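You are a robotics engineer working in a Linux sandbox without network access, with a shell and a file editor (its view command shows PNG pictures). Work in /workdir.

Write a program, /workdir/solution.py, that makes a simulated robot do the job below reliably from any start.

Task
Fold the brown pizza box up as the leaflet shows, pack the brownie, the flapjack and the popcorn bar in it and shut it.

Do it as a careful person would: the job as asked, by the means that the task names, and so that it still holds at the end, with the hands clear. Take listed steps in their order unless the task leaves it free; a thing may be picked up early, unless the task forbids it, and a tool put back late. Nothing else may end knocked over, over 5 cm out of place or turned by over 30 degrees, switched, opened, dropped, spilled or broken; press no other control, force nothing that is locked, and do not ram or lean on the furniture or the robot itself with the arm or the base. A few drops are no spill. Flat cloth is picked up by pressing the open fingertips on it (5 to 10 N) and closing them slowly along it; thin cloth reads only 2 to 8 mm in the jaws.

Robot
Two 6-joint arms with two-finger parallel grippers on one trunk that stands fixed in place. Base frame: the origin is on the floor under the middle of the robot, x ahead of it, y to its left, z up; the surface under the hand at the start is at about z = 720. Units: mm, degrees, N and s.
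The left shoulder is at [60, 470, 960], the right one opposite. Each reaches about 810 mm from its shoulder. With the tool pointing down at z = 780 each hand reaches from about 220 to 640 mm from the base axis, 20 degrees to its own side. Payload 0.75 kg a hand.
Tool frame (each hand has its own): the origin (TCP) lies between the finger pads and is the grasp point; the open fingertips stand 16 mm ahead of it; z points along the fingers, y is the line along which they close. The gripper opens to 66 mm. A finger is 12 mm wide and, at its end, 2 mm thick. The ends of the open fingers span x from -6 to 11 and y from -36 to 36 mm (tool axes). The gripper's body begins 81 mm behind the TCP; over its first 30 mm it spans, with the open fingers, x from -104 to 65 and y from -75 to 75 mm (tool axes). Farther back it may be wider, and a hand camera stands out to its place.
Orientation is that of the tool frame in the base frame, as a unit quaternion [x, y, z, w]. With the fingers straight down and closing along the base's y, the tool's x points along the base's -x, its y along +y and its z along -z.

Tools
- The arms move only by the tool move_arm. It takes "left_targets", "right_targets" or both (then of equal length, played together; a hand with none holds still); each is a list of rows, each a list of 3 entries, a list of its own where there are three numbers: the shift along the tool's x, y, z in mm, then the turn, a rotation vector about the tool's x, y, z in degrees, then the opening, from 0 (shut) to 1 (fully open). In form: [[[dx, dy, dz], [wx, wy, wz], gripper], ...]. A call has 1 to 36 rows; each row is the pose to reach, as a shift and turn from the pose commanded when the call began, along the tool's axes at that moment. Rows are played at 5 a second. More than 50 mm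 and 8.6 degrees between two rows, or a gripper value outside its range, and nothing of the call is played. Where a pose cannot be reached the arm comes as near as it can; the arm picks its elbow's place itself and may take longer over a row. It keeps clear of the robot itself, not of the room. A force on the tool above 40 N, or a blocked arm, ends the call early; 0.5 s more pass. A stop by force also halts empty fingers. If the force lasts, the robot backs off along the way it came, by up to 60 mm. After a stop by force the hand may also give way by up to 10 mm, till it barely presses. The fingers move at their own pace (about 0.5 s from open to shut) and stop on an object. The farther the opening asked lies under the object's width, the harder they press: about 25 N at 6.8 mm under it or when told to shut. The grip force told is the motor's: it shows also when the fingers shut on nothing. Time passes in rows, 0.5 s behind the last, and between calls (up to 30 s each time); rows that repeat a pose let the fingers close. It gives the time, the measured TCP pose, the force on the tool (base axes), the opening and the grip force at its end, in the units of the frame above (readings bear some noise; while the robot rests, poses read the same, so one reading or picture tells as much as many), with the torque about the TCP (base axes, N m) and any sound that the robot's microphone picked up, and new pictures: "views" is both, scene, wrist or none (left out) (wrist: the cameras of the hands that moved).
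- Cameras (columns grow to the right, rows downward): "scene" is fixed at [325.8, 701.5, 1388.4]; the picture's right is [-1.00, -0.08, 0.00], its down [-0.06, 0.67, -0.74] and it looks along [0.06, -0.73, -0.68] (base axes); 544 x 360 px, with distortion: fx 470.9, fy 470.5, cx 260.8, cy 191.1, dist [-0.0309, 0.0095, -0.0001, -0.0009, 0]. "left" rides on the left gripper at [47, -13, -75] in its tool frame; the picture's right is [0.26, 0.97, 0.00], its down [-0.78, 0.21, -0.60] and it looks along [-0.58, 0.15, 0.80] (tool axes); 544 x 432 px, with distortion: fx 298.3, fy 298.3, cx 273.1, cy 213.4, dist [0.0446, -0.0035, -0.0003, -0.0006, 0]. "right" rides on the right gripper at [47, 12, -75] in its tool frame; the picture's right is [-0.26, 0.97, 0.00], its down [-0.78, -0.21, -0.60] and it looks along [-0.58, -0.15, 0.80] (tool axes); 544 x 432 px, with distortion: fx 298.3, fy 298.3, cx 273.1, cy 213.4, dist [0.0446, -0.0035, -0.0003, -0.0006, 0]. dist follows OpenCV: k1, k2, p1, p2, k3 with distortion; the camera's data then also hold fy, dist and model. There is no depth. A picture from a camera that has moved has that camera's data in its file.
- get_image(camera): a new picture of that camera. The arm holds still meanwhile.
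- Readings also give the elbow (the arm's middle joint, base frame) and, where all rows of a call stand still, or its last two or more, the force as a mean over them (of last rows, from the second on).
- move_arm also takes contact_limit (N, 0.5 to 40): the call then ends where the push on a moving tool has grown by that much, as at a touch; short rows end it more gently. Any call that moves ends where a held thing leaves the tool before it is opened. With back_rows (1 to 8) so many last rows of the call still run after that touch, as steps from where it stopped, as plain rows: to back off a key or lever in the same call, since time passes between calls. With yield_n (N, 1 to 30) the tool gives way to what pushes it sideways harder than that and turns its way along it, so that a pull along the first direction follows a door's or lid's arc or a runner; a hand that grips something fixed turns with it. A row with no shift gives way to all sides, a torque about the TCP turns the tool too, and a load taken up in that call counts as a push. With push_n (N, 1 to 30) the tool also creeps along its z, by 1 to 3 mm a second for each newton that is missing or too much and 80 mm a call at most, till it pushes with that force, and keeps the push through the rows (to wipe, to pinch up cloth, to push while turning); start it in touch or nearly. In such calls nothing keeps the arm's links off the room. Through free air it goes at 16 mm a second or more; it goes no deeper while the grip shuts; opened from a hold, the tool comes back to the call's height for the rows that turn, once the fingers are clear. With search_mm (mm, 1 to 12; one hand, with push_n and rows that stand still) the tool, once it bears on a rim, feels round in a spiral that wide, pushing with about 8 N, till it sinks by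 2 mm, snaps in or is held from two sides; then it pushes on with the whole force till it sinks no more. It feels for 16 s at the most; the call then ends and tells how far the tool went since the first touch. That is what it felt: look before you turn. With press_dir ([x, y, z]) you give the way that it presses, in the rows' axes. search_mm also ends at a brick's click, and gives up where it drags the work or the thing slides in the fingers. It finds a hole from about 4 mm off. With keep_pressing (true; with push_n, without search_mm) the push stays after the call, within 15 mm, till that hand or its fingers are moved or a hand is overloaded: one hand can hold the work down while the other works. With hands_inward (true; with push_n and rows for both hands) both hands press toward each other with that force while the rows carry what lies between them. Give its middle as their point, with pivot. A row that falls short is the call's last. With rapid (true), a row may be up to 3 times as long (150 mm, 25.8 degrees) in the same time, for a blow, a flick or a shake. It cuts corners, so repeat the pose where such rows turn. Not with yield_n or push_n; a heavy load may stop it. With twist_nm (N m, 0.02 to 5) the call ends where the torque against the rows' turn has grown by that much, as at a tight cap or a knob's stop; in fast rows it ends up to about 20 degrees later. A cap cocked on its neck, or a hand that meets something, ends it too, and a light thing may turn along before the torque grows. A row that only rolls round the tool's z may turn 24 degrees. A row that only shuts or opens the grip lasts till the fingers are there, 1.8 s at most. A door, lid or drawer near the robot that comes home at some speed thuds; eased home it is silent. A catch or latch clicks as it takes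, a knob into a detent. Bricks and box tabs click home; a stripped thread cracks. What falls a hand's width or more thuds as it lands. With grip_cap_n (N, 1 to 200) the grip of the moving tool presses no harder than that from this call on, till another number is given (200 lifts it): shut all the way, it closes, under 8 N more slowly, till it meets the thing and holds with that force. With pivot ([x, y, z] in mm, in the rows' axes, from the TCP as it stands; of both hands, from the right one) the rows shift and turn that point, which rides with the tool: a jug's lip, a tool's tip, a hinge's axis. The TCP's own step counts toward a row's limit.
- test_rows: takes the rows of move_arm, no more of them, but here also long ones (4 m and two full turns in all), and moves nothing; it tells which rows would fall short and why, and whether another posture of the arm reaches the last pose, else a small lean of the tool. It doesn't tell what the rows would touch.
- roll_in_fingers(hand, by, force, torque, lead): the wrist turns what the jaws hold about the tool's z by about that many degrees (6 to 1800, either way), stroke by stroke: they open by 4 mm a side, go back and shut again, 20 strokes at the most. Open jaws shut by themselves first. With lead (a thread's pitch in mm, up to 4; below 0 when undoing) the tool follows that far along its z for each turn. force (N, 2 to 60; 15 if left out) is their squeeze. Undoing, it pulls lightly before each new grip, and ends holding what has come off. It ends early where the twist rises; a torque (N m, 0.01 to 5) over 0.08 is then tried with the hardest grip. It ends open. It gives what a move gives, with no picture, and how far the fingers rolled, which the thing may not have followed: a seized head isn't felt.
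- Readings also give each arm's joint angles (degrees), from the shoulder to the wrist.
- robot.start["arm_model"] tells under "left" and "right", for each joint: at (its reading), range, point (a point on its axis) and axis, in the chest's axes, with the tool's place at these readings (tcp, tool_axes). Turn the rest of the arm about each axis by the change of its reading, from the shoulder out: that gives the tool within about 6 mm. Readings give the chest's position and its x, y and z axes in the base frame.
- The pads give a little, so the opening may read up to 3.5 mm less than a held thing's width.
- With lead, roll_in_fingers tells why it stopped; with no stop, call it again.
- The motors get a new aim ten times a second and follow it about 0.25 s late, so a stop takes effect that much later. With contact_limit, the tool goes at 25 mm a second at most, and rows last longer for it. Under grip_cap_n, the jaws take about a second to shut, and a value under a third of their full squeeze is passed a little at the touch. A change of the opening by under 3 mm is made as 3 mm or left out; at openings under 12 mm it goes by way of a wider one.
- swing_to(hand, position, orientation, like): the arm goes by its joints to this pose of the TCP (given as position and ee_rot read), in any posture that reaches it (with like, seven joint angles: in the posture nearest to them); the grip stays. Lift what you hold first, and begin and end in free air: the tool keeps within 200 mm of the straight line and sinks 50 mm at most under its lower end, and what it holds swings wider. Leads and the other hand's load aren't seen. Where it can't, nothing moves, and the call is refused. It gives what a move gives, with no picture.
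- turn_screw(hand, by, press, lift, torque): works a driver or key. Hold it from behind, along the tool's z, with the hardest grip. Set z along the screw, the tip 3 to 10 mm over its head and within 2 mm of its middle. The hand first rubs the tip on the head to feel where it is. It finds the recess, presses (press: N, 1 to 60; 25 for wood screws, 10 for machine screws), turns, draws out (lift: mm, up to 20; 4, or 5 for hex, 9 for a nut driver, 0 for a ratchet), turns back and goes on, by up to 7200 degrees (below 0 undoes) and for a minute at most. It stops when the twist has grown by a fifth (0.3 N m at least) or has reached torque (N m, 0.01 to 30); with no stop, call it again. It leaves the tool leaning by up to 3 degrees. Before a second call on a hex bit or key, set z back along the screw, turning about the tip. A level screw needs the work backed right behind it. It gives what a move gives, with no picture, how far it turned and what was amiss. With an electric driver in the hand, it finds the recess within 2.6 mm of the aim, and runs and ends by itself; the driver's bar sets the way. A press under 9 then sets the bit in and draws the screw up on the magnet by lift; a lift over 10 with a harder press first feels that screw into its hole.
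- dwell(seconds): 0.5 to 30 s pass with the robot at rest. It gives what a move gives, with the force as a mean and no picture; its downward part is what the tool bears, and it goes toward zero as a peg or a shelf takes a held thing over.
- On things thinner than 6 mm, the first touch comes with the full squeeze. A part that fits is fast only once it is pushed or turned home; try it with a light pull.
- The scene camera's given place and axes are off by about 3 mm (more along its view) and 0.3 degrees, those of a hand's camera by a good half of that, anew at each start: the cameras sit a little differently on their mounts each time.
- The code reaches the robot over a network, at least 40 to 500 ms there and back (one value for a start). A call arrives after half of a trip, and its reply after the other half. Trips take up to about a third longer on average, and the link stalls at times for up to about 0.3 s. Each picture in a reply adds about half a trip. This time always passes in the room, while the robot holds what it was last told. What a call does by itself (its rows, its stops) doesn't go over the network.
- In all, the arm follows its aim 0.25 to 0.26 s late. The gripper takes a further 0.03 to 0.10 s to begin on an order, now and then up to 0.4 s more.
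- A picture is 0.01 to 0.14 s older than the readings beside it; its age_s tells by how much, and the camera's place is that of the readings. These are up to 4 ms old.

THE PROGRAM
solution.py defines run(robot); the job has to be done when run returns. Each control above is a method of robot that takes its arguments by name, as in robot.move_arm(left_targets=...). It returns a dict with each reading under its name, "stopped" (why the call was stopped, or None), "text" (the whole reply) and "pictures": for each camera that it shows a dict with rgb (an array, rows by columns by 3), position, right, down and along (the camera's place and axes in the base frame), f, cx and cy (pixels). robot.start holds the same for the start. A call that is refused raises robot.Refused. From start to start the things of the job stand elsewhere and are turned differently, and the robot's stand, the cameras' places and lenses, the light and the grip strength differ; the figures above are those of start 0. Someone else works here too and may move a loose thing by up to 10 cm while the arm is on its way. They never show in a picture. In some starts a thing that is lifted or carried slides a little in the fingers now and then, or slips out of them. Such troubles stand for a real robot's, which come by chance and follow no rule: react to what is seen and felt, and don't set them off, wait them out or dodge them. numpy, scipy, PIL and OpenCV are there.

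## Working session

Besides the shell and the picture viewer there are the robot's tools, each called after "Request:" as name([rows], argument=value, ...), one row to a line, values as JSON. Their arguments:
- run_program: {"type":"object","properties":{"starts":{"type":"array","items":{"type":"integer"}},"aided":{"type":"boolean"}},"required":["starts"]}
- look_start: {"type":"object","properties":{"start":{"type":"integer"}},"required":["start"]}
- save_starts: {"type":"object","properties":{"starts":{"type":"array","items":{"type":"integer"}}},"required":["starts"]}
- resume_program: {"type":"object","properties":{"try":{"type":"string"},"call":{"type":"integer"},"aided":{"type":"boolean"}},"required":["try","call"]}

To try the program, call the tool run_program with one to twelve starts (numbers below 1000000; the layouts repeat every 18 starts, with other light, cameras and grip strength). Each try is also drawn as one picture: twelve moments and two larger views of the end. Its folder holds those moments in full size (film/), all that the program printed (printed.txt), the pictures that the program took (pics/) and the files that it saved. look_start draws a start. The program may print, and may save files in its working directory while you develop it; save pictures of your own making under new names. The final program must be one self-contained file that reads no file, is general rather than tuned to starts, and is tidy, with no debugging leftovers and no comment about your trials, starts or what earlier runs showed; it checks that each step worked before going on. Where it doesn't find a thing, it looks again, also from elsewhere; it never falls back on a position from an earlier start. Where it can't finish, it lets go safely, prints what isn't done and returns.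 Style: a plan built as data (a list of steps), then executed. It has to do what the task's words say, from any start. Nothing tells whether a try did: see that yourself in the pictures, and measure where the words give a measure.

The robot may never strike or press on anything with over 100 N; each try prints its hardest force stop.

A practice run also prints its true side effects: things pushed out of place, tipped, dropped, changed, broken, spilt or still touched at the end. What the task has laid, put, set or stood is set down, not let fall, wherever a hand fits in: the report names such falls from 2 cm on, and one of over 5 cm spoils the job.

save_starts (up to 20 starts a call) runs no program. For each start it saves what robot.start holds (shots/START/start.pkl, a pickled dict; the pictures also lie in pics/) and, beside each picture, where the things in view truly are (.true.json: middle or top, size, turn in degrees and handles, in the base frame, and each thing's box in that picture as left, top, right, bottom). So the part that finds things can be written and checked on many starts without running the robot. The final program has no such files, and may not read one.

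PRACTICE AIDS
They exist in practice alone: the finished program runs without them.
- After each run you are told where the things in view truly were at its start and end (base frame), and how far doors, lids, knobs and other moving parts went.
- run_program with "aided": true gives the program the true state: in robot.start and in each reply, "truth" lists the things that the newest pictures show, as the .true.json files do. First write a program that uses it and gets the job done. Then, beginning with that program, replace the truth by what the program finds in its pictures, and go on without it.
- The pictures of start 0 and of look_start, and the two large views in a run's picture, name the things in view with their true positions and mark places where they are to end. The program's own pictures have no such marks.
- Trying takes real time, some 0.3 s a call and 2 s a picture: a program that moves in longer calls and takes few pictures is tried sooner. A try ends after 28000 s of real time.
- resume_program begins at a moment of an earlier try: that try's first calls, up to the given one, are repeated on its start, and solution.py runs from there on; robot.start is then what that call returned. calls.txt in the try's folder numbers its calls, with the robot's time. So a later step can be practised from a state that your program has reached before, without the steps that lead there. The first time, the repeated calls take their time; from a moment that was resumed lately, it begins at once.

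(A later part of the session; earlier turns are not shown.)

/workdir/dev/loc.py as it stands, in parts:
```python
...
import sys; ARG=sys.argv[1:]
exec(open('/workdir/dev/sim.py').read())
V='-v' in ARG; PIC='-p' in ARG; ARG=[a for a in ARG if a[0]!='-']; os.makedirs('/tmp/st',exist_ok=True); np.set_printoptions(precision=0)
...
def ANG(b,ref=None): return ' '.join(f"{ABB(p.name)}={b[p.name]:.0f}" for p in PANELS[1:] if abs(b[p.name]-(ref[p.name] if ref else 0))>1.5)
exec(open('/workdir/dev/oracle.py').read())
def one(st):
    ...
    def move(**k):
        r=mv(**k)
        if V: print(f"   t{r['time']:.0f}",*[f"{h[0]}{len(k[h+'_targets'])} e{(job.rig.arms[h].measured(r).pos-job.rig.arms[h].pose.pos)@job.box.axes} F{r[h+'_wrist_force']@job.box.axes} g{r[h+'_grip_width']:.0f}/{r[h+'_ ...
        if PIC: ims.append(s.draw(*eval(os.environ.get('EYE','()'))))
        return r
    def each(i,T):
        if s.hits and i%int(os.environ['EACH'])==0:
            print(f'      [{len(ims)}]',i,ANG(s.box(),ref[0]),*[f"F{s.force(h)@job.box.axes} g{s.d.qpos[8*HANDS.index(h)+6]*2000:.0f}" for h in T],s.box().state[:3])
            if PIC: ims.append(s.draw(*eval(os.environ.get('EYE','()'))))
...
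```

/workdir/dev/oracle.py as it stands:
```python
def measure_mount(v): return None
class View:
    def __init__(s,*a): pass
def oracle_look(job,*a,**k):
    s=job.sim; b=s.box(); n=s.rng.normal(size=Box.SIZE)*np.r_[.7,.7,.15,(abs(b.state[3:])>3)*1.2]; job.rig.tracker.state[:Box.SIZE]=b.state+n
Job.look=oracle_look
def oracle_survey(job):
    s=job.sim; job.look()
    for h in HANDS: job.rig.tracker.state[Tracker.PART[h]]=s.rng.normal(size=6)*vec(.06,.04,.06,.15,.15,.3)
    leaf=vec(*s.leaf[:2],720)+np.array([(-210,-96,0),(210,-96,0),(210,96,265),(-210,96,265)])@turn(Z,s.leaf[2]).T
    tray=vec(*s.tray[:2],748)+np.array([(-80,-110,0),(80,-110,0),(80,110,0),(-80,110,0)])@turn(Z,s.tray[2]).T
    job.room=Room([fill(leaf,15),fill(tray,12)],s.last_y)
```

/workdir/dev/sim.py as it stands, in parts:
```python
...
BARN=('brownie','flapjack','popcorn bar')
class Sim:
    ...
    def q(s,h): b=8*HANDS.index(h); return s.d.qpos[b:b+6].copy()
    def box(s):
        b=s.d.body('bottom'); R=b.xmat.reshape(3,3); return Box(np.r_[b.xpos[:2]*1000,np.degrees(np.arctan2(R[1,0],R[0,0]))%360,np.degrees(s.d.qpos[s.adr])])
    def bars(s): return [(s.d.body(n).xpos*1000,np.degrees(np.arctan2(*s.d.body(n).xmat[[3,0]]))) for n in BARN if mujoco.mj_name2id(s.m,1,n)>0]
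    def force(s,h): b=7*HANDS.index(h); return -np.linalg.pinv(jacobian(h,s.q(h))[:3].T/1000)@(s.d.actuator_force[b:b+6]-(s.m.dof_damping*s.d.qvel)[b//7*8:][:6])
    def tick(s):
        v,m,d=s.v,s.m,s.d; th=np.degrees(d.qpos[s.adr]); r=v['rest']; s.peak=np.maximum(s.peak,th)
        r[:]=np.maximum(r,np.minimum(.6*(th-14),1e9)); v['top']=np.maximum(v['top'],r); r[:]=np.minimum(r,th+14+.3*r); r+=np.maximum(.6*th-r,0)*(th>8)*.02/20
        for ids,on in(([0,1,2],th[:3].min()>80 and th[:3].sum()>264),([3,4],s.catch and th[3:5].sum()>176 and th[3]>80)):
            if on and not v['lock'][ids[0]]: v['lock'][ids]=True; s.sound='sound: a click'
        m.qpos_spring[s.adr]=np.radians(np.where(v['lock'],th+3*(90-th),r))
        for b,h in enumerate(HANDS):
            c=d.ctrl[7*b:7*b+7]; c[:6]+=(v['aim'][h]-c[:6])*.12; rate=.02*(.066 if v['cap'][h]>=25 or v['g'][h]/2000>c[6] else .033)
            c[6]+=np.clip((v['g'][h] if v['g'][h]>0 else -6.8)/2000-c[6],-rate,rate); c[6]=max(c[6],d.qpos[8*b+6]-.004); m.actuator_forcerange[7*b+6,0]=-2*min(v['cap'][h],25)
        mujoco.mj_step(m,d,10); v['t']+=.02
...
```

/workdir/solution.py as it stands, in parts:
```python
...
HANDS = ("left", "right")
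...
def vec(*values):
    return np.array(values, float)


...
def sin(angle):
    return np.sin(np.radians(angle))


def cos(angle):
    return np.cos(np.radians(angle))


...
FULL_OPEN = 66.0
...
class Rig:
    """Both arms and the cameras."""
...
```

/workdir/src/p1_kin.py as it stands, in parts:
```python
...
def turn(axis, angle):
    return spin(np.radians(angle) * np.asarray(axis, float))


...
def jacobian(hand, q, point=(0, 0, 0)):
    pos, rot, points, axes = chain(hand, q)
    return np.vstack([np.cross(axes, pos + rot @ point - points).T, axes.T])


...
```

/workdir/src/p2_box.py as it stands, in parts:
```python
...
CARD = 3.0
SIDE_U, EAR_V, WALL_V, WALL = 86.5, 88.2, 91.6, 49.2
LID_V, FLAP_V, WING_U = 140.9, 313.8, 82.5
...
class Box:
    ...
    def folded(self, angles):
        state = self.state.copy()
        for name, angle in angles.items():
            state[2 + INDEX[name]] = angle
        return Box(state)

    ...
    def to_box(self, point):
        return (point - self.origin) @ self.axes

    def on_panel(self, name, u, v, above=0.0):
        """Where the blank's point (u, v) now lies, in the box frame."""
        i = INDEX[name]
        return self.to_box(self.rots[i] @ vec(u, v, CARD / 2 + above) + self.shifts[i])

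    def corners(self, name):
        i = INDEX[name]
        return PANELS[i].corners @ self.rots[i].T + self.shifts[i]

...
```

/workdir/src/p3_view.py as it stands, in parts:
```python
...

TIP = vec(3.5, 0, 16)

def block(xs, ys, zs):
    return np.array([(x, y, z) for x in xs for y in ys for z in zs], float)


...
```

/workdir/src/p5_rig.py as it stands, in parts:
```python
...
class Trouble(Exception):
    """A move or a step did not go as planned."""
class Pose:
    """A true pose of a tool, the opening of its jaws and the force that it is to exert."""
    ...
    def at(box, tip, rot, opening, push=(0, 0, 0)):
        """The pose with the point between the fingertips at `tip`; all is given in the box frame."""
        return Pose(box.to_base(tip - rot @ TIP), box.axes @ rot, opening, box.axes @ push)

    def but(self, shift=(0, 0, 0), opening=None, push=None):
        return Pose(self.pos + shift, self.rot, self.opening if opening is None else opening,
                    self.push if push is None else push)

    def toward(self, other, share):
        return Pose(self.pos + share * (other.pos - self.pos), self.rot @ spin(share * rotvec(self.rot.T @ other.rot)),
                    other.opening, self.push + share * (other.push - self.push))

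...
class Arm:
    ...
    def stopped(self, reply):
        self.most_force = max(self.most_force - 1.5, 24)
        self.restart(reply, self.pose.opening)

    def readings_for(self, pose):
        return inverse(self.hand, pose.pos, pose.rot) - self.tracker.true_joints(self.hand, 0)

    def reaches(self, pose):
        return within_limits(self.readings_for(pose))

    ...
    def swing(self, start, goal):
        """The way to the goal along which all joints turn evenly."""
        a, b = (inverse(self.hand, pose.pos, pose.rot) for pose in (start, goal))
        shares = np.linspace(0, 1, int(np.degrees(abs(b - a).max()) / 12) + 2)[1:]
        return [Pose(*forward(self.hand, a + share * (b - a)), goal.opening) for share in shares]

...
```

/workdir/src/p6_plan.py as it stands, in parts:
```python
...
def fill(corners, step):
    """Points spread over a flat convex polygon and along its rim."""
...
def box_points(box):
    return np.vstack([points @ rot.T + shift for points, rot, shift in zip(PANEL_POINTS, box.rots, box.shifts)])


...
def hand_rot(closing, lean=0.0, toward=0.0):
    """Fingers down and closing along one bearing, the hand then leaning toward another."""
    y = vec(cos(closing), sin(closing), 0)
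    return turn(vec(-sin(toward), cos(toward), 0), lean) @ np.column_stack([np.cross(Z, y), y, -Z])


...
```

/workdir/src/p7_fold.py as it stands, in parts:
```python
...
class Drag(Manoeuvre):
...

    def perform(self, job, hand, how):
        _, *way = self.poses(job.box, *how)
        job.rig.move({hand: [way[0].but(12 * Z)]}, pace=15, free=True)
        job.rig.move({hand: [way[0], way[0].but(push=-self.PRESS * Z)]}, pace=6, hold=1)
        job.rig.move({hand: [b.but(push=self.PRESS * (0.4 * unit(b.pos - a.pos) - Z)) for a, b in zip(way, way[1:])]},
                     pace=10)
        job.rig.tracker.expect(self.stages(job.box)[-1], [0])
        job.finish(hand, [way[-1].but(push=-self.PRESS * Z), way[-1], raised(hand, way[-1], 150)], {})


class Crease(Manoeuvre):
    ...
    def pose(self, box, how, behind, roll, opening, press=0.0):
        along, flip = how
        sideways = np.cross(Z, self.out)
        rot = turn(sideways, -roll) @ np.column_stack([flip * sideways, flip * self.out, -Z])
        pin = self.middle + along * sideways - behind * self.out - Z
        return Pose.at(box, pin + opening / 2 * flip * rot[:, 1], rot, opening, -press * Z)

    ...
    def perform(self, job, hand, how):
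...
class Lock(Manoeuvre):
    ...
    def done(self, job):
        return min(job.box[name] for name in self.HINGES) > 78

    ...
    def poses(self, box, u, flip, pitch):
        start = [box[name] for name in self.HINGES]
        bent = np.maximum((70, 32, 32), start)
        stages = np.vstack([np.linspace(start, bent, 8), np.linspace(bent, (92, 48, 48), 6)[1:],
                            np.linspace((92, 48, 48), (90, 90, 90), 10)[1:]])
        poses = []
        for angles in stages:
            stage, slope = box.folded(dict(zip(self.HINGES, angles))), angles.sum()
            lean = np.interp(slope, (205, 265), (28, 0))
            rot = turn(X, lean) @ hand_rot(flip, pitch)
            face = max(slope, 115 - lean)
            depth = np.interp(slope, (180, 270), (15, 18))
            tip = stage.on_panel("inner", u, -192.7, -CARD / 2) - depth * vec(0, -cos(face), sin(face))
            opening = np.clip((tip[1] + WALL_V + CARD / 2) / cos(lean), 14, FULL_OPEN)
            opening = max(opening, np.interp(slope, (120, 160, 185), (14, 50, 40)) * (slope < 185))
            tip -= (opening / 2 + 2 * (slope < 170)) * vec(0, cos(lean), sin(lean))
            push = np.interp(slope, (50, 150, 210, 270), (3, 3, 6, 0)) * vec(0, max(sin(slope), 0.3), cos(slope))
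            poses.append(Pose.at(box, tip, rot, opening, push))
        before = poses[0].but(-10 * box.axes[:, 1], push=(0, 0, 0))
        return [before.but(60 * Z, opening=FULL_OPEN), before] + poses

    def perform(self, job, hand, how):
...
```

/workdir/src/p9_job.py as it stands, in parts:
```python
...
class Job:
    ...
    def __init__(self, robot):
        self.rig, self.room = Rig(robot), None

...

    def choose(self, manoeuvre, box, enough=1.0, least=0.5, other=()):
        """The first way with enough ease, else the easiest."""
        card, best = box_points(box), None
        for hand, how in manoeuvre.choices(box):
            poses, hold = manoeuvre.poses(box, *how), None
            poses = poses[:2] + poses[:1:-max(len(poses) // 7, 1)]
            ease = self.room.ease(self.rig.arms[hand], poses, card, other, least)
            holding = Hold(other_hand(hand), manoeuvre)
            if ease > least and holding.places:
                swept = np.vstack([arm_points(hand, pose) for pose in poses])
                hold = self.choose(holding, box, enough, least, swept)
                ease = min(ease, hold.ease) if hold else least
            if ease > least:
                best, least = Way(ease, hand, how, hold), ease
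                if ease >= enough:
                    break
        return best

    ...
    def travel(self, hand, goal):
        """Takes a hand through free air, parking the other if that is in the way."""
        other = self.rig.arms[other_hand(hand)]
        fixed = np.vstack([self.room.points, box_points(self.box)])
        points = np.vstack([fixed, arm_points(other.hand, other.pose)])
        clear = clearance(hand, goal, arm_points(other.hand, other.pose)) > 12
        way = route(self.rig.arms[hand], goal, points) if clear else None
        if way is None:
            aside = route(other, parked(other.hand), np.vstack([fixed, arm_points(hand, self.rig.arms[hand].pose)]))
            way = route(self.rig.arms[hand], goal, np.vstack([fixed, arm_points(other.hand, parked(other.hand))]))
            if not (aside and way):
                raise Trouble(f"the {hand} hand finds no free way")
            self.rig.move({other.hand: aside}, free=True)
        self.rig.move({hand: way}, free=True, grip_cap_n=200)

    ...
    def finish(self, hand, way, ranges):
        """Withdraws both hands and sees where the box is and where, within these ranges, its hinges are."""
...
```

View /workdir/tmp/a.png

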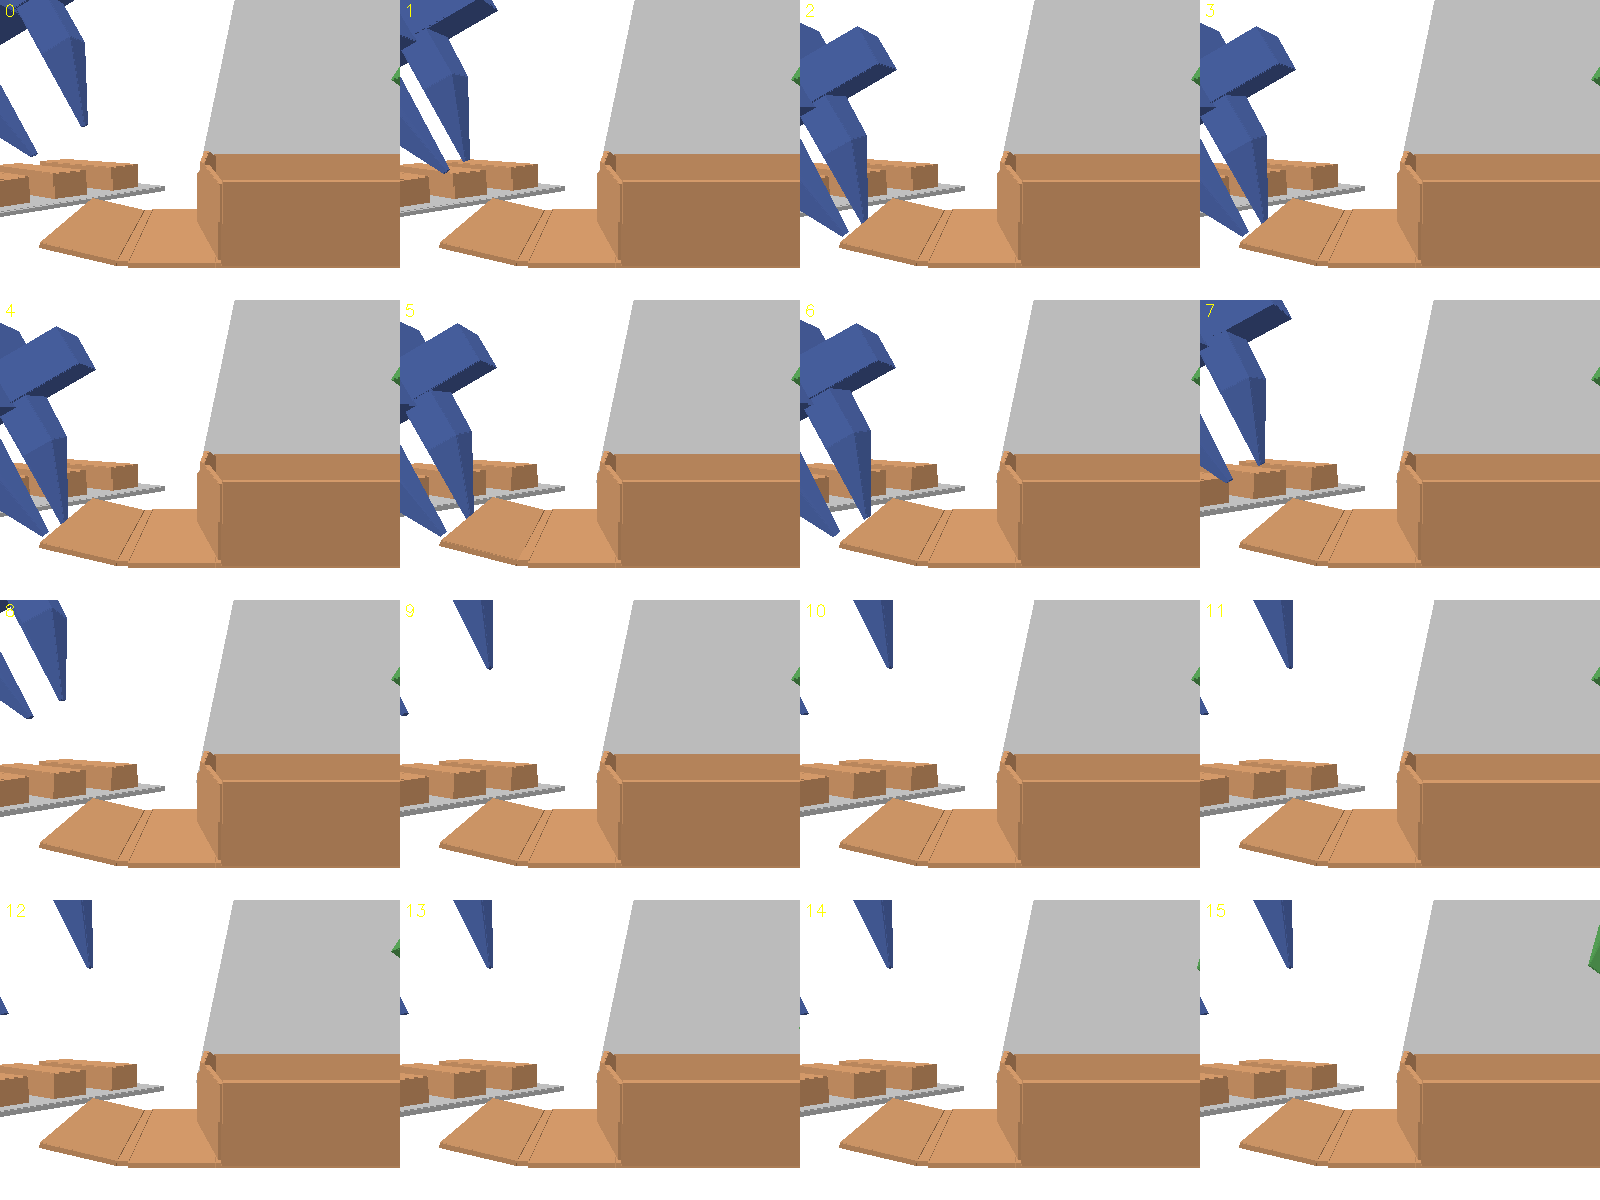

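```bash
cd /workdir && export OMP_NUM_THREADS=1; python3 - <<'E'
s=open('/workdir/src/p7_fold.py').read()
a=s.index("        start = [box[name] for name in self.HINGES]"); b=s.index("    def perform(self, job, hand, how):\n        rig = job.rig\n        above, before")
s=s[:a]+'''        start = [box[name] for name in self.HINGES]
        keys = np.maximum([start, (12, 14, 18), (60, 30, 30), (92, 48, 48), (90, 90, 90)], start)
        stages = np.vstack([start] + [np.linspace(a, b, 7)[1:] for a, b in zip(keys, keys[1:]) if any(b > a)])
        poses, first_depth = [], np.clip(box.on_panel("inner", u, -192.7)[2] - 5, 4, 15)
        for angles in stages:
            stage, slope = box.folded(dict(zip(self.HINGES, angles))), angles.sum()
            lean = np.interp(slope, (205, 265), (28, 0))
            rot = turn(X, lean) @ hand_rot(flip, pitch)
            face = max(slope, 115 - lean)
            depth = np.interp(slope, (90, 150, 270), (first_depth, 15, 18))
            tip = stage.on_panel("inner", u, -192.7, -CARD / 2) - depth * vec(0, -cos(face), sin(face))
            backing = (tip[1] + WALL_V + CARD / 2) / cos(lean)
            opening = backing + np.interp(slope, (190, 230), (12, 3)) if slope > 180 else 52 * (slope > 125)
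            tip -= (opening / 2 + 2 * (slope < 170)) * vec(0, cos(lean), sin(lean))
            push = np.interp(slope, (50, 150, 210, 270), (3, 3, 6, 0)) * vec(0, sin(np.clip(slope, 80, 160)), cos(slope))
            poses.append(Pose.at(box, tip, rot, opening, push))
        before = poses[0].but(-12 * box.axes[:, 1], push=(0, 0, 0))
        return [before.but(60 * Z, opening=FULL_OPEN), before] + poses

'''+s[b:]
open('/workdir/src/p7_fold.py','w').write(s)
s=open('/workdir/src/p5_rig.py').read()
s=s.replace("""                    other.opening, self.push + share""","""                    self.opening + share * (other.opening - self.opening), self.push + share""")
open('/workdir/src/p5_rig.py','w').write(s)
s=open('/workdir/dev/loc.py').read()
s=s.replace("if s.hits and i%","if ANG(s.box(),ref[0]) and i%")
open('/workdir/dev/loc.py','w').write(s)
E
TRIES=1 EACH=4 SEL=5:21 EYE="((420,-110,60),(0,-110,60),700)" python3 dev/loc.py 0 9 10 -v -p 2>&1 | tail -32
```

```text
   t573 l14 e[-4.  7. 15.] F[ -6.  14. -14.] g66/0 [354. -62. 188.]   
   t575 r6 e[ 2. -1.  1.] F[ 8.  9. 12.] g0/17 [354. -62. 188.]   
   t577 r7 e[ 1. -2.  4.] F[11. 12. 38.] g0/17 [355. -62. 188.]   
   t580 l8 e[-2.  2.  6.] F[  7. -12.  17.] g0/17 [355. -62. 188.]   
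      [5] 8 top=7 inner=18 F[ 1. -6. -8.] g-2 [355. -62. 188.]
      [6] 12 front=2 top=14 inner=24 F[ 1. -5. -8.] g-2 [355. -62. 188.]
      [7] 16 front=7 top=18 inner=28 F[ 0. -4. -8.] g-2 [355. -62. 188.]
      [8] 20 front=17 top=25 inner=29 F[-0. -3. -9.] g-2 [355. -62. 188.]
      [9] 24 front=30 top=28 inner=30 F[  3. -10.   5.] g-2 [355. -62. 188.]
      [10] 28 front=43 top=30 inner=31 F[  6. -15.  13.] g-2 [355. -62. 188.]
      [11] 32 front=51 top=36 inner=33 F[  5. -15.  13.] g-2 [355. -62. 188.]
   t588 l36 e[-2.  2.  3.] F[ 1. -2. 11.] g39/0 [355. -62. 188.] front=57 top=40 inner=35 NFE=81  
      [13] 0 front=60 top=39 inner=34 NFE=82 FFE=82 F[ 0. -2. 10.] g52 [355. -62. 188.]
      [14] 4 front=60 top=48 inner=41 NFE=82 FFE=82 F[  5. -15.  14.] g52 [355. -62. 188.]
      [15] 8 front=70 top=52 inner=46 NS=81 NFE=87 FFE=89 F[  5. -15.  16.] g52 [355. -62. 188.]
      [16] 12 front=78 top=56 inner=52 NS=86 NFE=88 FS=86 FFE=90 F[  5. -16.  17.] g50 [355. -62. 188.]
      [17] 16 front=86 top=57 inner=68 NS=86 NFE=89 FS=86 FFE=89 F[  6. -17.  19.] g35 [355. -62. 188.]
      [18] 20 front=88 top=66 inner=85 NS=88 NFE=89 FS=88 FFE=89 F[  5. -13.  14.] g22 [355. -62. 188.]
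   t593 l23 e[-3.  2.  4.] F[  4. -10.  13.] g16/10 [355. -62. 188.] front=89 top=71 inner=95 NS=89 NFE=90 FS=89 FFE=90  
      [20] 0 front=90 top=73 inner=108 NS=89 NFE=90 FS=89 FFE=90 F[  4. -11.  14.] g9 [355. -62. 188.]
      [21] 4 front=90 top=73 inner=107 NS=89 NFE=90 FS=89 FFE=90 F[  4. -11.  14.] g9 [355. -62. 188.]
   t595 l6 e[-3. -0.  4.] F[  4. -11.  13.] g9/25 [355. -62. 188.] front=90 top=74 inner=106 NS=89 NFE=90 FS=89 FFE=90  
      [23] 0 front=87 top=64 inner=81 NS=88 NFE=89 FS=88 FFE=89 F[ 2. -5. 11.] g28 [355. -62. 188.]
      [24] 4 front=85 top=55 inner=79 NS=88 NFE=89 FS=88 FFE=89 F[-2.  4. -7.] g31 [355. -62. 188.]
      [25] 8 front=46 top=37 inner=57 F[ 0. -1. -8.] g42 [355. -62. 188.]
   t598 l11 e[ 0.  1. -4.] F[-0. -1. -8.] g66/0 [355. -62. 188.] front=46 top=37 inner=57  
      [27] 0 front=46 top=37 inner=57 F[ 9. 10. 33.] g-2 [355. -62. 188.]
      [28] 4 front=46 top=37 inner=57 F[ -7.  -7. -12.] g-2 [354. -62. 188.]
      [29] 8 front=46 top=37 inner=57 F[-4. -4. -8.] g-2 [354. -62. 188.]
   t601 r11 e[-1.  1.  0.] F[-0. -0. -8.] g66/0 [354. -62. 188.] front=46 top=37 inner=57  
front=46 top=37 inner=57
0: 601s (7) front=46 top=37 inner=57, FAILED 9
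```

View /workdir/tmp/a.png

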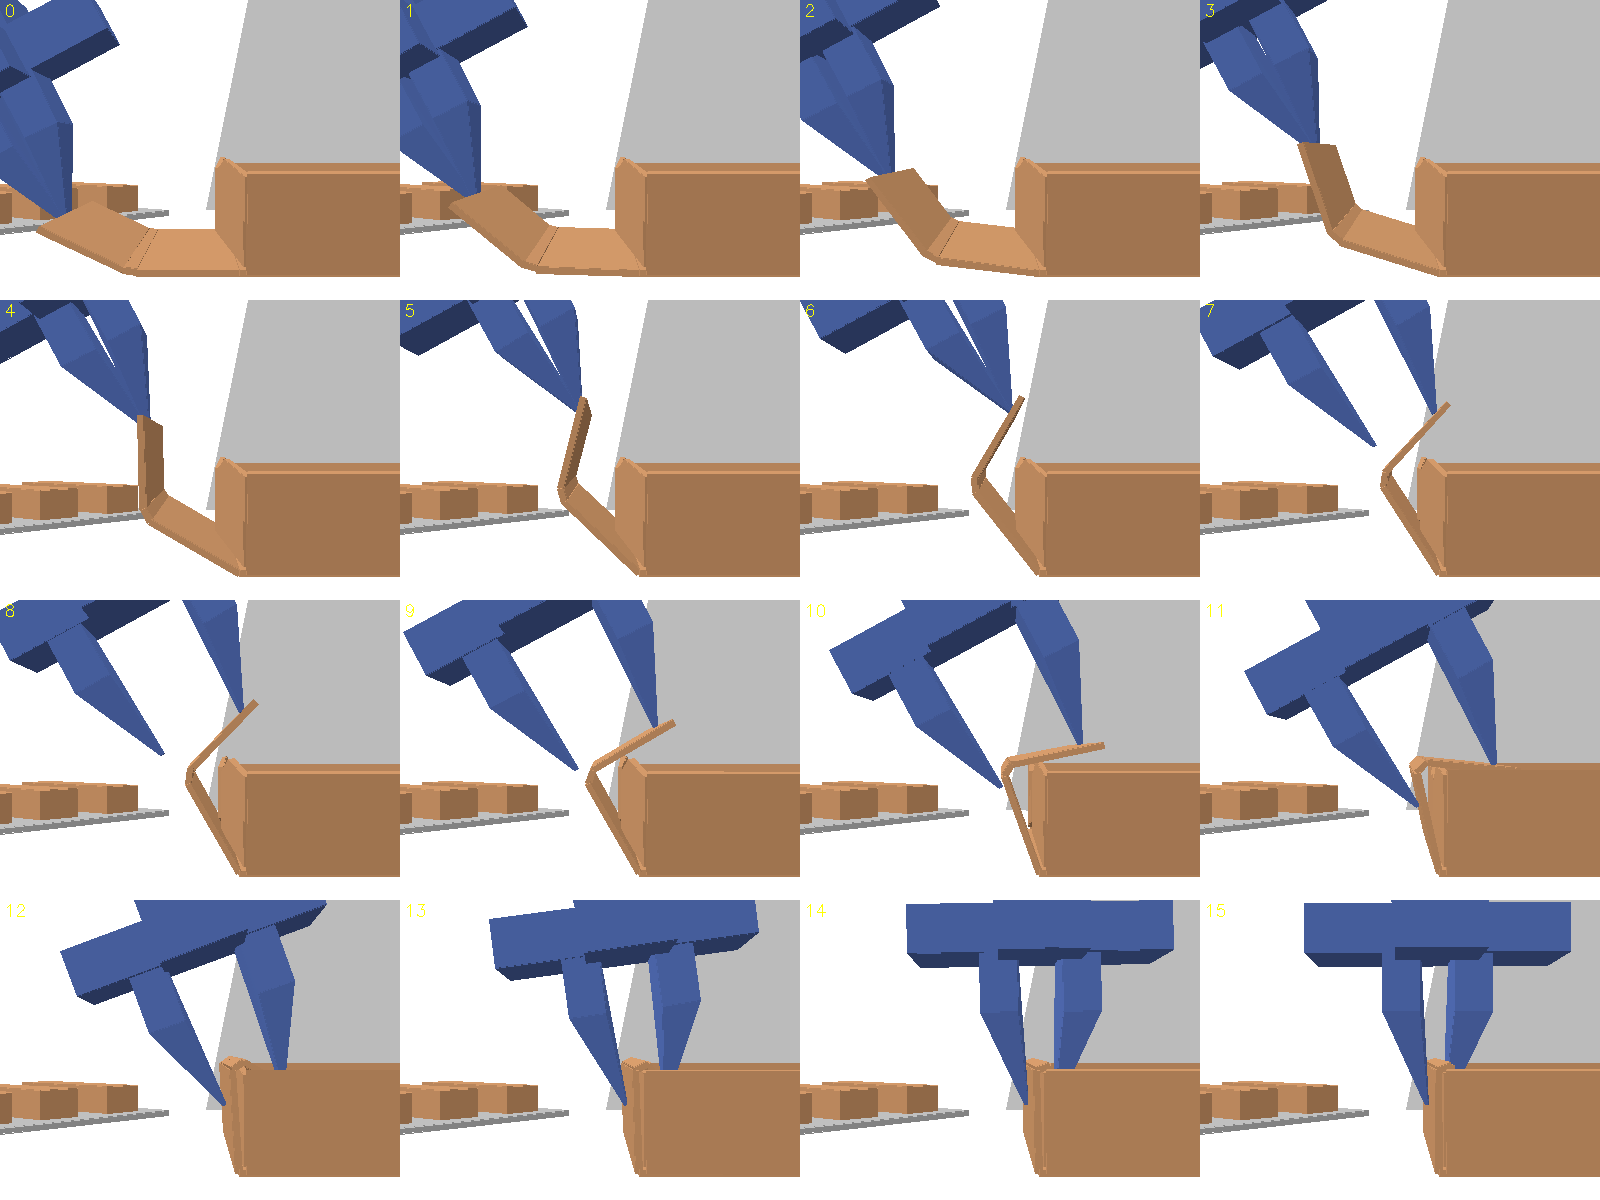

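```bash
cd /workdir && export OMP_NUM_THREADS=1; python3 - <<'E'
s=open('/workdir/src/p7_fold.py').read()
s=s.replace("(92, 48, 48), (90, 90, 90)], start)","(94, 44, 44), (90, 90, 90)], start)")
s=s.replace("np.interp(slope, (90, 150, 270), (first_depth, 15, 18))","np.interp(slope, (90, 180, 270), (first_depth, max(first_depth, 11), 16))")
s=s.replace("backing + np.interp(slope, (190, 230), (12, 3)) if slope > 180","backing + np.interp(slope, (180, 230), (6, 3)) if slope > 175")
s+='''class Lid(Manoeuvre):
    """The outer finger of the open hand takes the lid's far edge along the arc of its two creases."""
    ARC = np.array([(0, 0), (20, 12), (62, 35), (77, 62), (80, 88), (90, 90)])

    def __init__(self, wanted, bend):
        self.wanted, self.bend = wanted, bend

    def holds(self, hand):
        return [(u, v, CARD) for v, u in product((-20, -35), (0, 35))] if self.bend < 120 else []

    def done(self, job):
        return job.box["back"] + job.box["lid"] >= self.wanted

    def choices(self, box):
        for tilt, pitch, u, flip in product((10, 20), (0, 15), (0, 25), (90, -90)):
            yield "right", (u, turn(X, -tilt) @ hand_rot(flip, pitch))

    def poses(self, box, u, rot):
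        start = vec(box["back"], box["lid"])
        first_depth = min(box.on_panel("lid", u, FLAP_V)[2] - 5, 18)
        slopes = np.linspace(start.sum(), self.bend if first_depth > 6 else 42, 20)
        arc = np.column_stack([np.interp(slopes, self.ARC.sum(1), angles) for angles in self.ARC.T])
        arc += np.outer(np.interp(slopes - slopes[0], (0, 50), (1, 0)), start - arc[0])
        finger, poses = FULL_OPEN / 2 * rot[:, 1] * np.sign(rot[1, 1]), []
        for slope, (back, lid) in zip(slopes, arc):
            edge = box.folded({"back": back, "lid": lid}).on_panel("lid", u, FLAP_V + CARD / 2, -CARD / 2)
            tip = edge - first_depth * vec(0, cos(max(slope, 76)), sin(max(slope, 76)))
            push = turn(X, slope) @ (0, np.interp(slope, (42, 60), (-2.5, 0)), np.interp(slope, (172, 180), (1, 9)))
            poses.append(Pose.at(box, tip - finger, rot, FULL_OPEN, push))
        before = poses[0].but(12 * box.axes @ turn(X, max(slopes[0] - 90, 0))[:, 1], push=(0, 0, 0))
        return [before.but(55 * Z), before] + poses

    def perform(self, job, hand, how):
        _, before, *way = self.poses(job.box, *how)
        job.rig.move({hand: [before]}, pace=15, free=True)
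        job.rig.move({hand: way}, pace=9, hold=5)
        back = [pose.but(push=(0, 0, 0)) for pose in way[:-12:-1]]
        job.finish(hand, back + [back[-1].but(50 * Z)], {"back": (0, 92), "lid": (0, 95)})


class Pack(Manoeuvre):
    """Takes a bar gently by its long sides and sets it down across the box."""
    GRIP, OPEN, TIP_HEIGHT = 4.0, 58.0, 10.0

    def __init__(self, name, v):
        self.name, self.v, self.bar = name, v, None

    def done(self, job):
        self.bar = job.bars[self.name]
        return bool(np.all(abs(job.box.to_box(self.bar.corners) - (0, 3, 15)) < (76, 78, 20)))

    def choices(self, box):
        for roll, pitch, hand, take, put in product((0, 10, 18), (0, 15, -15, 25, -25), HANDS, (0, 180), (0, 180)):
            if roll == 0 or self.v > 0:
                yield hand, (hand_rot(90, pitch), turn(Z, take), turn(X, roll) @ turn(Z, put))

    def poses(self, box, rot, take, put):
        grasp = Pose.at(self.bar, self.TIP_HEIGHT * Z, take @ rot, self.OPEN)
        foot = vec(0, self.v, CARD + BAR[1] / 2 * abs(put[2, 1]))
        down = Pose.at(box, foot + self.TIP_HEIGHT * put[:, 2], put @ rot, 0)
        return [grasp.but(75 * Z, opening=FULL_OPEN), grasp, down.but(80 * Z), down]

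    def perform(self, job, hand, how):
        rig = job.rig
        _, grasp, over, down = self.poses(job.box, *how)
        rig.move({hand: [grasp.but(25 * Z)]}, pace=15, free=True)
        rig.move({hand: [grasp]}, pace=8)
        rig.move({hand: [grasp.but(opening=0)]}, hold=5, grip_cap_n=self.GRIP)
        up = grasp.but(85 * Z, opening=0)
        rig.move({hand: [up] + rig.arms[hand].swing(up, over)}, pace=20, free=True)
        rig.move({hand: [down.but(25 * Z)]}, pace=15, free=True)
        rig.move({hand: [down, down.but(push=-1.5 * Z)]}, pace=6)
        loose = down.but(opening=BAR[1] + 6)
        job.finish(hand, [loose] * 4 + [loose.but(-60 * loose.rot[:, 2]), over.but(40 * Z, opening=FULL_OPEN)], {})


'''
open('/workdir/src/p7_fold.py','w').write(s)
open('/workdir/src/p4b_things.py','w').write('''# ------------------------------------------ the bars, the tray, the leaflet

BAR = vec(118, 38, 24)
BAR_NAMES = ("brownie", "flapjack", "popcorn bar")


class Bar:
    """A bar's frame: the origin in the middle of its foot, the first axis along it."""

    def __init__(self, origin, yaw):
        self.origin, self.yaw, self.axes = origin, yaw, turn(Z, yaw)
        self.corners = self.to_base(block((-0.5, 0.5), (-0.5, 0.5), (0, 1)) * BAR)
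        self.top = self.corners[[1, 3, 7, 5]]

    def to_base(self, point):
        return self.origin + np.asarray(point, float) @ self.axes.T


''')
s=open('/workdir/src/p9_job.py').read()
s=s.replace('''170)),
]''','''170)),
    ("fold the back wall up", Lid(28, 100)),
    ("pack the brownie", Pack("brownie", 56)),
    ("pack the flapjack", Pack("flapjack", 7)),
    ("pack the popcorn bar", Pack("popcorn bar", -41)),
    ("shut the lid", Lid(174, 180)),
]''')
s=s.replace("self.rig, self.room = Rig(robot), None","self.rig, self.room, self.bars = Rig(robot), None, {}")
s=s.replace('''    def choose(self''','''    def work_points(self, box):
        return np.vstack([box_points(box)] + [fill(bar.top, 12) for bar in self.bars.values()])

    def choose(self''')
s=s.replace("card, best = box_points(box), None","card, best = self.work_points(box), None").replace("box_points(self.box)])","self.work_points(self.box)])")
open('/workdir/src/p9_job.py','w').write(s)
s=open('/workdir/dev/oracle.py').read()
s=s.replace("=b.state+n\n","=b.state+n\n    job.bars={n:Bar(p-12*Z,y) for n,(p,y) in zip(BARN,s.bars())}\n").replace("748","720")
open('/workdir/dev/oracle.py','w').write(s)
s=open('/workdir/dev/sim.py').read()
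s=s.replace("th[:3].min()>80 and","th[0]>82 and")
open('/workdir/dev/sim.py','w').write(s)
s=open('/workdir/src/p7_fold.py').read()
s=s.replace("return min(job.box[name] for name in self.HINGES) > 78","return sum(job.box[name] for name in self.HINGES) > 250")
open('/workdir/src/p7_fold.py','w').write(s)
E
time python3 dev/loc.py 0 9 2>&1 | tail -30
```

```text
0: 865s (32) !a move was cut short (force), front=90 top=89 inner=90 NS=90 NFE=90 FS=90 FFE=90, !a move was cut short (force), !a move was cut short (force), !a move was cut short (force), !a move was cut short (force), !a move was cut short (force), !a move was cut short (force), !a move was cut short (force), !a move was cut short (force), !a move was cut short (force), !a move was cut short (force), !a move was cut short (force), !a move was cut short (force), !a move was cut short (force), !a move was cut short (force), FAILED 10
real	0m32.759s
user	0m32.421s
sys	0m0.119s
```

```bash
cd /workdir && export OMP_NUM_THREADS=1; TRIES=1 EACH=2 python3 dev/loc.py 0 10 11 -v 2>&1 | tail -12; cat tmp/fr.py; grep -n -B4 -A1 '!!' runs/020_start0/log.txt | cut -c1-330 | tail -12;  grep -n -B4 -A1 '!!' runs/020_start13/log.txt | cut -c1-330 | tail -12; sed -n 17,27p runs/020_start0/log.txt | cut -c1-120
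```

```text
   t645 r36 e[-4. -2. 11.] F[ 2.  1. 12.] g66/0 [355. -65. 188.]   
   t647 r6 e[-7. -5. 10.] F[-1.  1. 13.] g66/0 [355. -65. 188.]   
   t648 r2 e[-1. -2.  3.] F[-1.  0. 12.] g66/0 [355. -65. 188.]   
   t650 r9 e[ 0. -1.  2.] F[0. 0. 2.] g66/2 [355. -65. 188.]  force 
!a move was cut short (force)
   t652 l5 e[-3.  5. 17.] F[-1. -0. -8.] g66/0 [355. -65. 188.]   
   t658 r14 e[ 2.  2. -6.] F[ -1.  -1. -14.] g66/0 [355. -65. 188.]   
0: 661s (2) !a move was cut short (force), FAILED 10
exec(open('/workdir/tmp/base.py').read())
for n in ('017_start0','019_start0','020_start0','020_start13'):
  L=loadall(rundir(n)+'/log.pkl'); h='right'; M=[];Y_=[];M2=[]
  for r in L:
        if h in r['want'] and not r['stopped']:
            cmd,j,sense,droop,push=r['want'][h]; q=read_joints(r,h); J=jacobian(h,q)[:3]/1000; P=np.linalg.pinv(J.T); d=inverse(h,*cmd)-q
            M.append(np.c_[(P*sense)[:,:3],push,Z]); Y_.append(-vec(*r[h+'_wrist_force'])); M2.append(np.c_[(P*d)[:,:3],P[:,1:3],Z])
  y=np.concatenate(Y_)
  for m in(M,M2):
    m=np.vstack(m); c=np.linalg.lstsq(m,y,rcond=None)[0]; print(n,c,'res',(y-m@c).reshape(-1,3).std(0),abs(y-m@c).max())
113-94 t207 up mov r5: e[-3.2 -1.3  1.4] F[ 2. -1. -5.] T-0.04 g66.0/0.1   
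114-95 t208 above mov r2: e[-1.5  0.8  1. ] F[-6.  0. -6.] T0.09 g66.0/0.0  TRUE [355.0, -124.0, 722.0] 192.0 t0  
115-      EST [ 359.9 -125.5  191.8] FS=1 sup 0.25
116-96 t211 down mov z[2.8 3.6] r10: e[-0.  -0.6  2.6] F[ 8.  1. 36.] T1.05 g66.0/0.1   
117:97 t212 pinch mov z[3.6 4.1] r4: e[ 0.9 -1.1  3.2] F[ 2. -0.  5.] T0.41 g66.0/0.4   !! ['stops so far: 1, the hardest at 41 N', 'stopped in row 1 (right hand): the force on the tool passed its limit at 41 N (the readings are from after the stop); the commanded pose is now the measured o
118-EXC 
112-93 t226 V mov r2: e[-0.8 -1.6  4.8] F[ 3. -0. 33.] T1.47 g65.9/0.0   
113-94 t227 up mov r4: e[-1.9 -2.5  0.6] F[ 2. -1. -5.] T-0.08 g65.9/0.0   
114-95 t228 above mov r2: e[-0.   0.3 -0.3] F[-5. -3. -5.] T0.08 g65.9/0.1  TRUE [355.0, -99.0, 722.0] 175.0 t0  
115-      EST [ 369.5 -105.7  175.6] FS=9 sup 0.25
116:96 t231 down mov z[3.1 3.4] r10: e[2.1 2.8 2.6] F[ 1. -0.  7.] T0.35 g65.9/0.3   !! ['stops so far: 1, the hardest at 40 N', 'stopped in row 7 (right hand): the force on the tool passed its limit at 40 N (the readings are from after the stop); the commanded pose is now the measured o
117-EXC solution.py", line 798, in run
10 t20 V mov z[2.9 2.4] r2: e[-0.2  2.8  1.5] F[ 7.  3. 20.] T0.56 g66.0/0.1   
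11 t21 V mov z[2.6 0. ] r2: e[-0.1  2.7  1.4] F[10.  5. 20.] T0.06 g66.0/0.1   
12 t22 V mov z[ 3.3 -0.1] r2: e[-1.1  2.5  1.8] F[13.  5. 21.] T-0.63 g64.5/0.0   
13 t23 V mov z[5.5 0.3] r2: e[-1.1  2.5  2. ] F[14.  5. 19.] T-0.69 g64.5/0.0   
14 t24 V mov z[7.8 0. ] r2: e[-1.6  2.3  1.8] F[12.  5. 20.] T-0.69 g64.5/0.2   
15 t26 up mov r4: e[ 0.2  2.6 -5. ] F[-13.  -5.  -5.] T0.05 g66.0/0.0   
16 t27 above mov r2: e[ 0.1 -1.1  2.8] F[13.  4.  3.] T-0.12 g66.0/0.2  TRUE [370.0, -119.0, 721.0] 195.0 t0  
      EST [ 368.  -121.9  195. ]  sup 0.89
17 t29 down mov z[3.  2.3] r9: e[-1.4  0.6  2. ] F[-3. -1. 19.] T0.58 g65.7/0.1   
18 t36 pinch mov z[2.8 1.5] r4: e[1.2 0.5 1.5] F[-2. -0. 20.] T0.80 g59.4/12.6   
19 t37 roll mov z[3.  3.2] r3: e[6.  0.  1.3] F[-3. -2. 14.] T0.43 g38.7/3.2   
```

```bash
cd /workdir && export OMP_NUM_THREADS=1; python3 - <<'E'
s=open('/workdir/dev/sim.py').read()
s=s.replace("    def force(s,h): b=7*HANDS.index(h); return -np.linalg.pinv(jacobian(h,s.q(h))[:3].T/1000)@(s.d.actuator_force[b:b+6]-(s.m.dof_damping*s.d.qvel)[b//7*8:][:6])",
"""    def force(s,h):
        b=7*HANDS.index(h); fr=np.zeros(s.m.nv); k=s.d.efc_type==1; fr[s.d.efc_id[k]]=s.d.efc_force[k]
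        return -np.linalg.pinv(jacobian(h,s.q(h))[:3].T/1000)@(s.d.actuator_force[b:b+6]-(s.m.dof_damping*s.d.qvel)[b//7*8:][:6]+fr[b//7*8:][:6]*vec(0,.42,0,0,0,0))""")
open('/workdir/dev/sim.py','w').write(s)
s=open('/workdir/dev/oracle.py').read()
s=s.replace("    leaf=","    for a in job.rig.arms.values(): a.droop*=0\n    leaf=")
open('/workdir/dev/oracle.py','w').write(s)
s=open('/workdir/src/p7_fold.py').read()
s=s.replace("- behind * self.out - Z\n","- behind * self.out\n")
open('/workdir/src/p7_fold.py','w').write(s)
s=open('/workdir/src/p3_view.py').read()
s=s.replace("TIP = vec(3.5, 0, 16)","TIP = vec(3.5, 0, 16.7)")
open('/workdir/src/p3_view.py','w').write(s)
s=open('/workdir/src/p5_rig.py').read()
s=s.replace("max(self.most_force - 1.5, 24)","max(self.most_force - 2, 22)")
open('/workdir/src/p5_rig.py','w').write(s)
E
time python3 dev/loc.py 0 10 2>&1 | tail -30
```

```text
0: 1039s (39) NW=27, NW=67, NW=70, NW=85 HIT['leaflet/far wing:1'], NW=92 HIT['leaflet/far wing:2'], drag[377. -46. 194.] HIT['leaflet/far wing:0'], FW=18, FW=32, FW=38, !the right arm does not reach, FW=59, !the right arm does not reach, !the right arm does not reach, !the right arm does not reach, !the right arm does not reach, !the right arm does not reach, !the right arm does not reach, !the right arm does not reach, !the right arm does not reach, FAILED 11
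real	0m39.362s
user	0m39.261s
sys	0m0.075s
```

```bash
cd /workdir && export OMP_NUM_THREADS=1; cat >> dev/oracle.py <<'E'
_mv=Rig.move
def mv_logged(self,paths,*a,**k):
    try: return _mv(self,paths,*a,**k)
    except Trouble as e:
        if 'reach' in str(e): raise Trouble(str(e)+str([(i,np.degrees(self.arms[h].readings_for(p))) for h in paths for i,p in enumerate(paths[h]) if not self.arms[h].reaches(p)][:2]))
        raise
Rig.move=mv_logged
E
TRIES=3 EACH=3 python3 dev/loc.py 0 10 11 -v 2>&1 | cut -c1-110| tail -72;  python3 dev/loc.py 0 11 12 | cut -c1-400
```

```text
   t645 r36 e[-2. -2.  6.] F[-1.  1.  7.] g66/0 [355. -65. 188.]   
   t647 r6 e[-3. -3.  5.] F[-2.  0.  7.] g66/0 [355. -65. 188.]   
   t648 r2 e[-0. -1.  1.] F[-3. -0.  6.] g66/0 [355. -65. 188.]   
   t651 r9 e[ 1. -1.  0.] F[ 2.  1. 29.] g66/1 [355. -65. 188.]   
   t653 r6 e[ 0. -1. -0.] F[ 7.  2. 29.] g60/6 [355. -65. 188.] NW=3  
      [0] 0 NW=3 F[ 7.  2. 30.] g60 [355. -65. 188.]
      [0] 3 NW=15 F[ 7.  2. 35.] g59 [355. -65. 188.]
   t654 r4 e[ 0. -1.  0.] F[ 6.  2. 32.] g59/11 [355. -65. 188.] NW=21  
      [0] 0 NW=23 F[ 7.  2. 34.] g59 [355. -65. 188.]
      [0] 3 NW=39 F[ 5.  2. 33.] g56 [355. -65. 188.]
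      [0] 6 NW=55 F[ 4.  1. 30.] g53 [355. -65. 188.]
   t656 r7 e[ 1. -1.  1.] F[ 4.  1. 30.] g52/8 [355. -65. 188.] NW=58  
      [0] 0 NW=24 F[-1. -1. 12.] g40 [356. -64. 188.]
      [0] 3 NW=27 F[-2. -2.  6.] g61 [356. -64. 188.]
      [0] 6 NW=27 F[-2. -2.  6.] g65 [356. -64. 188.]
      [0] 9 NW=27 F[-2. -2.  2.] g65 [356. -64. 188.]
      [0] 12 NW=27 F[-5. -3. -8.] g66 [356. -64. 188.]
      [0] 15 NW=27 F[ 2.  0. -5.] g66 [356. -64. 188.]
   t661 r17 e[ 1. -1. -2.] F[ 3.  0. -7.] g66/0 [356. -64. 188.] NW=27  
NW=27
   t662 r5 e[-1.  1.  1.] F[ -7.  -2. -10.] g66/0 [356. -64. 188.]   
   t664 r3 e[-0. -0.  1.] F[-2. -1.  6.] g66/0 [356. -64. 188.]   
   t666 r8 e[1. 1. 0.] F[ 3.  2. 31.] g66/2 [356. -64. 188.]   
   t668 r6 e[ 1.  1. -0.] F[ 7.  3. 31.] g60/6 [356. -64. 188.] NW=30  
      [0] 0 NW=31 F[ 7.  3. 32.] g59 [356. -64. 188.]
      [0] 3 NW=43 F[ 7.  3. 36.] g57 [356. -64. 188.]
      [0] 6 NW=62 F[ 6.  3. 35.] g52 [356. -64. 188.]
      [0] 9 NW=81 F[ 4.  2. 32.] g45 [356. -64. 188.]
   t671 r12 e[ 4.  1. -7.] F[ 6.  1. 15.] g4/8 [356. -64. 188.] NW=120  
      [0] 0 NW=95 F[ 9.  2. 22.] g20 [359. -62. 189.]
      [0] 3 NW=75 F[13.  2. 29.] g28 [359. -62. 189.]
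      [0] 6 NW=80 F[13.  2. 35.] g26 [359. -62. 189.]
      [0] 9 NW=112 F[10.  1. 27.] g12 [359. -62. 189.]
      [0] 12 NW=123 F[10.  1. 27.] g5 [359. -62. 189.]
      [0] 15 NW=124 F[10.  1. 28.] g3 [360. -62. 190.]
   t676 r18 e[10.  0.  1.] F[ 8.  1. 26.] g3/7 [361. -61. 190.] NW=124  
      [0] 0 NW=121 F[ 4. -1. 21.] g6 [361. -61. 190.]
      [0] 3 NW=97 F[ 2. -1.  7.] g21 [362. -61. 190.]
      [0] 6 NW=71 F[ 1. -0.  7.] g34 [362. -61. 190.]
      [0] 9 NW=67 F[ 1. -0.  4.] g49 [362. -61. 190.]
      [0] 12 NW=67 F[-4. -2. -7.] g50 [363. -60. 190.]
      [0] 15 NW=67 F[-3. -2. -6.] g50 [363. -60. 190.]
   t680 r18 e[ 1. -1. -3.] F[ 4.  1. -6.] g66/0 [363. -60. 190.] NW=67  
NW=67
   t683 r10 e[-1.  1.  1.] F[-7. -2. -8.] g66/0 [363. -60. 190.]   
   t685 r4 e[-0. -0.  1.] F[-3. -0.  5.] g66/0 [363. -60. 190.]   
   t687 r8 e[1. 0. 0.] F[ 3.  2. 30.] g66/2 [363. -60. 190.]   
      [0] 3 NW=68 F[ 1.  3. 27.] g55 [362. -60. 190.]
   t689 r6 e[ 0.  0. -0.] F[ 7.  2. 31.] g51/0 [362. -60. 190.] NW=77  
      [0] 0 NW=78 F[ 8.  3. 32.] g51 [362. -60. 190.]
      [0] 3 NW=87 F[ 7.  2. 33.] g49 [362. -60. 190.]
      [0] 6 NW=96 F[ 6.  2. 32.] g46 [362. -60. 190.]
      [0] 9 NW=105 F[ 6.  2. 31.] g43 [362. -60. 190.]
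      [0] 12 NW=113 F[ 5.  2. 30.] g40 [362. -60. 190.]
   t693 r15 e[1. 0. 0.] F[ 5.  1. 29.] g36/3 [362. -60. 190.] NW=122  
      [0] 0 NW=123 F[ 5.  1. 28.] g34 [362. -60. 190.]
      [0] 3 NW=123 F[ 8.  2. 28.] g25 [364. -58. 191.]
      [0] 6 NW=125 F[12.  2. 28.] g16 [365. -57. 191.]
      [0] 9 NW=129 F[14.  2. 30.] g12 [365. -57. 191.]
   t696 r12 e[16.  0.  3.] F[14.  2. 30.] g12/11 [365. -57. 191.] NW=129  
      [0] 0 NW=126 F[ 8.  0. 22.] g16 [365. -57. 191.]
      [0] 3 NW=96 F[ 1. -0.  8.] g34 [370. -55. 192.]
      [0] 9 NW=70 F[-1. -1.  8.] g54 [371. -55. 192.]
      [0] 12 NW=70 F[-5. -2. -8.] g56 [371. -55. 193.]
      [0] 15 NW=70 F[-1. -0. -5.] g56 [371. -55. 193.]
      [0] 18 NW=70 F[ 3.  1. -5.] g66 [371. -55. 193.]
   t701 r19 e[ 0. -0. -3.] F[ 3.  1. -6.] g66/0 [371. -55. 193.] NW=70  
NW=70
0: 701s (6) NW=27, NW=67, NW=70, FAILED 10
0: 976s (513) drag[377. -46. 194.] HIT['leaflet/far wing:1'], FW=18, drag[380. -47. 194.], FW=29, FW=34, FW=39, !a move was cut short (force), !there is no room for it, !there is no room for it, !there is no room for it, !there is no room for it, !there is no room for it, !there is no room for it, !there is no room for it, FAILED 11
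```

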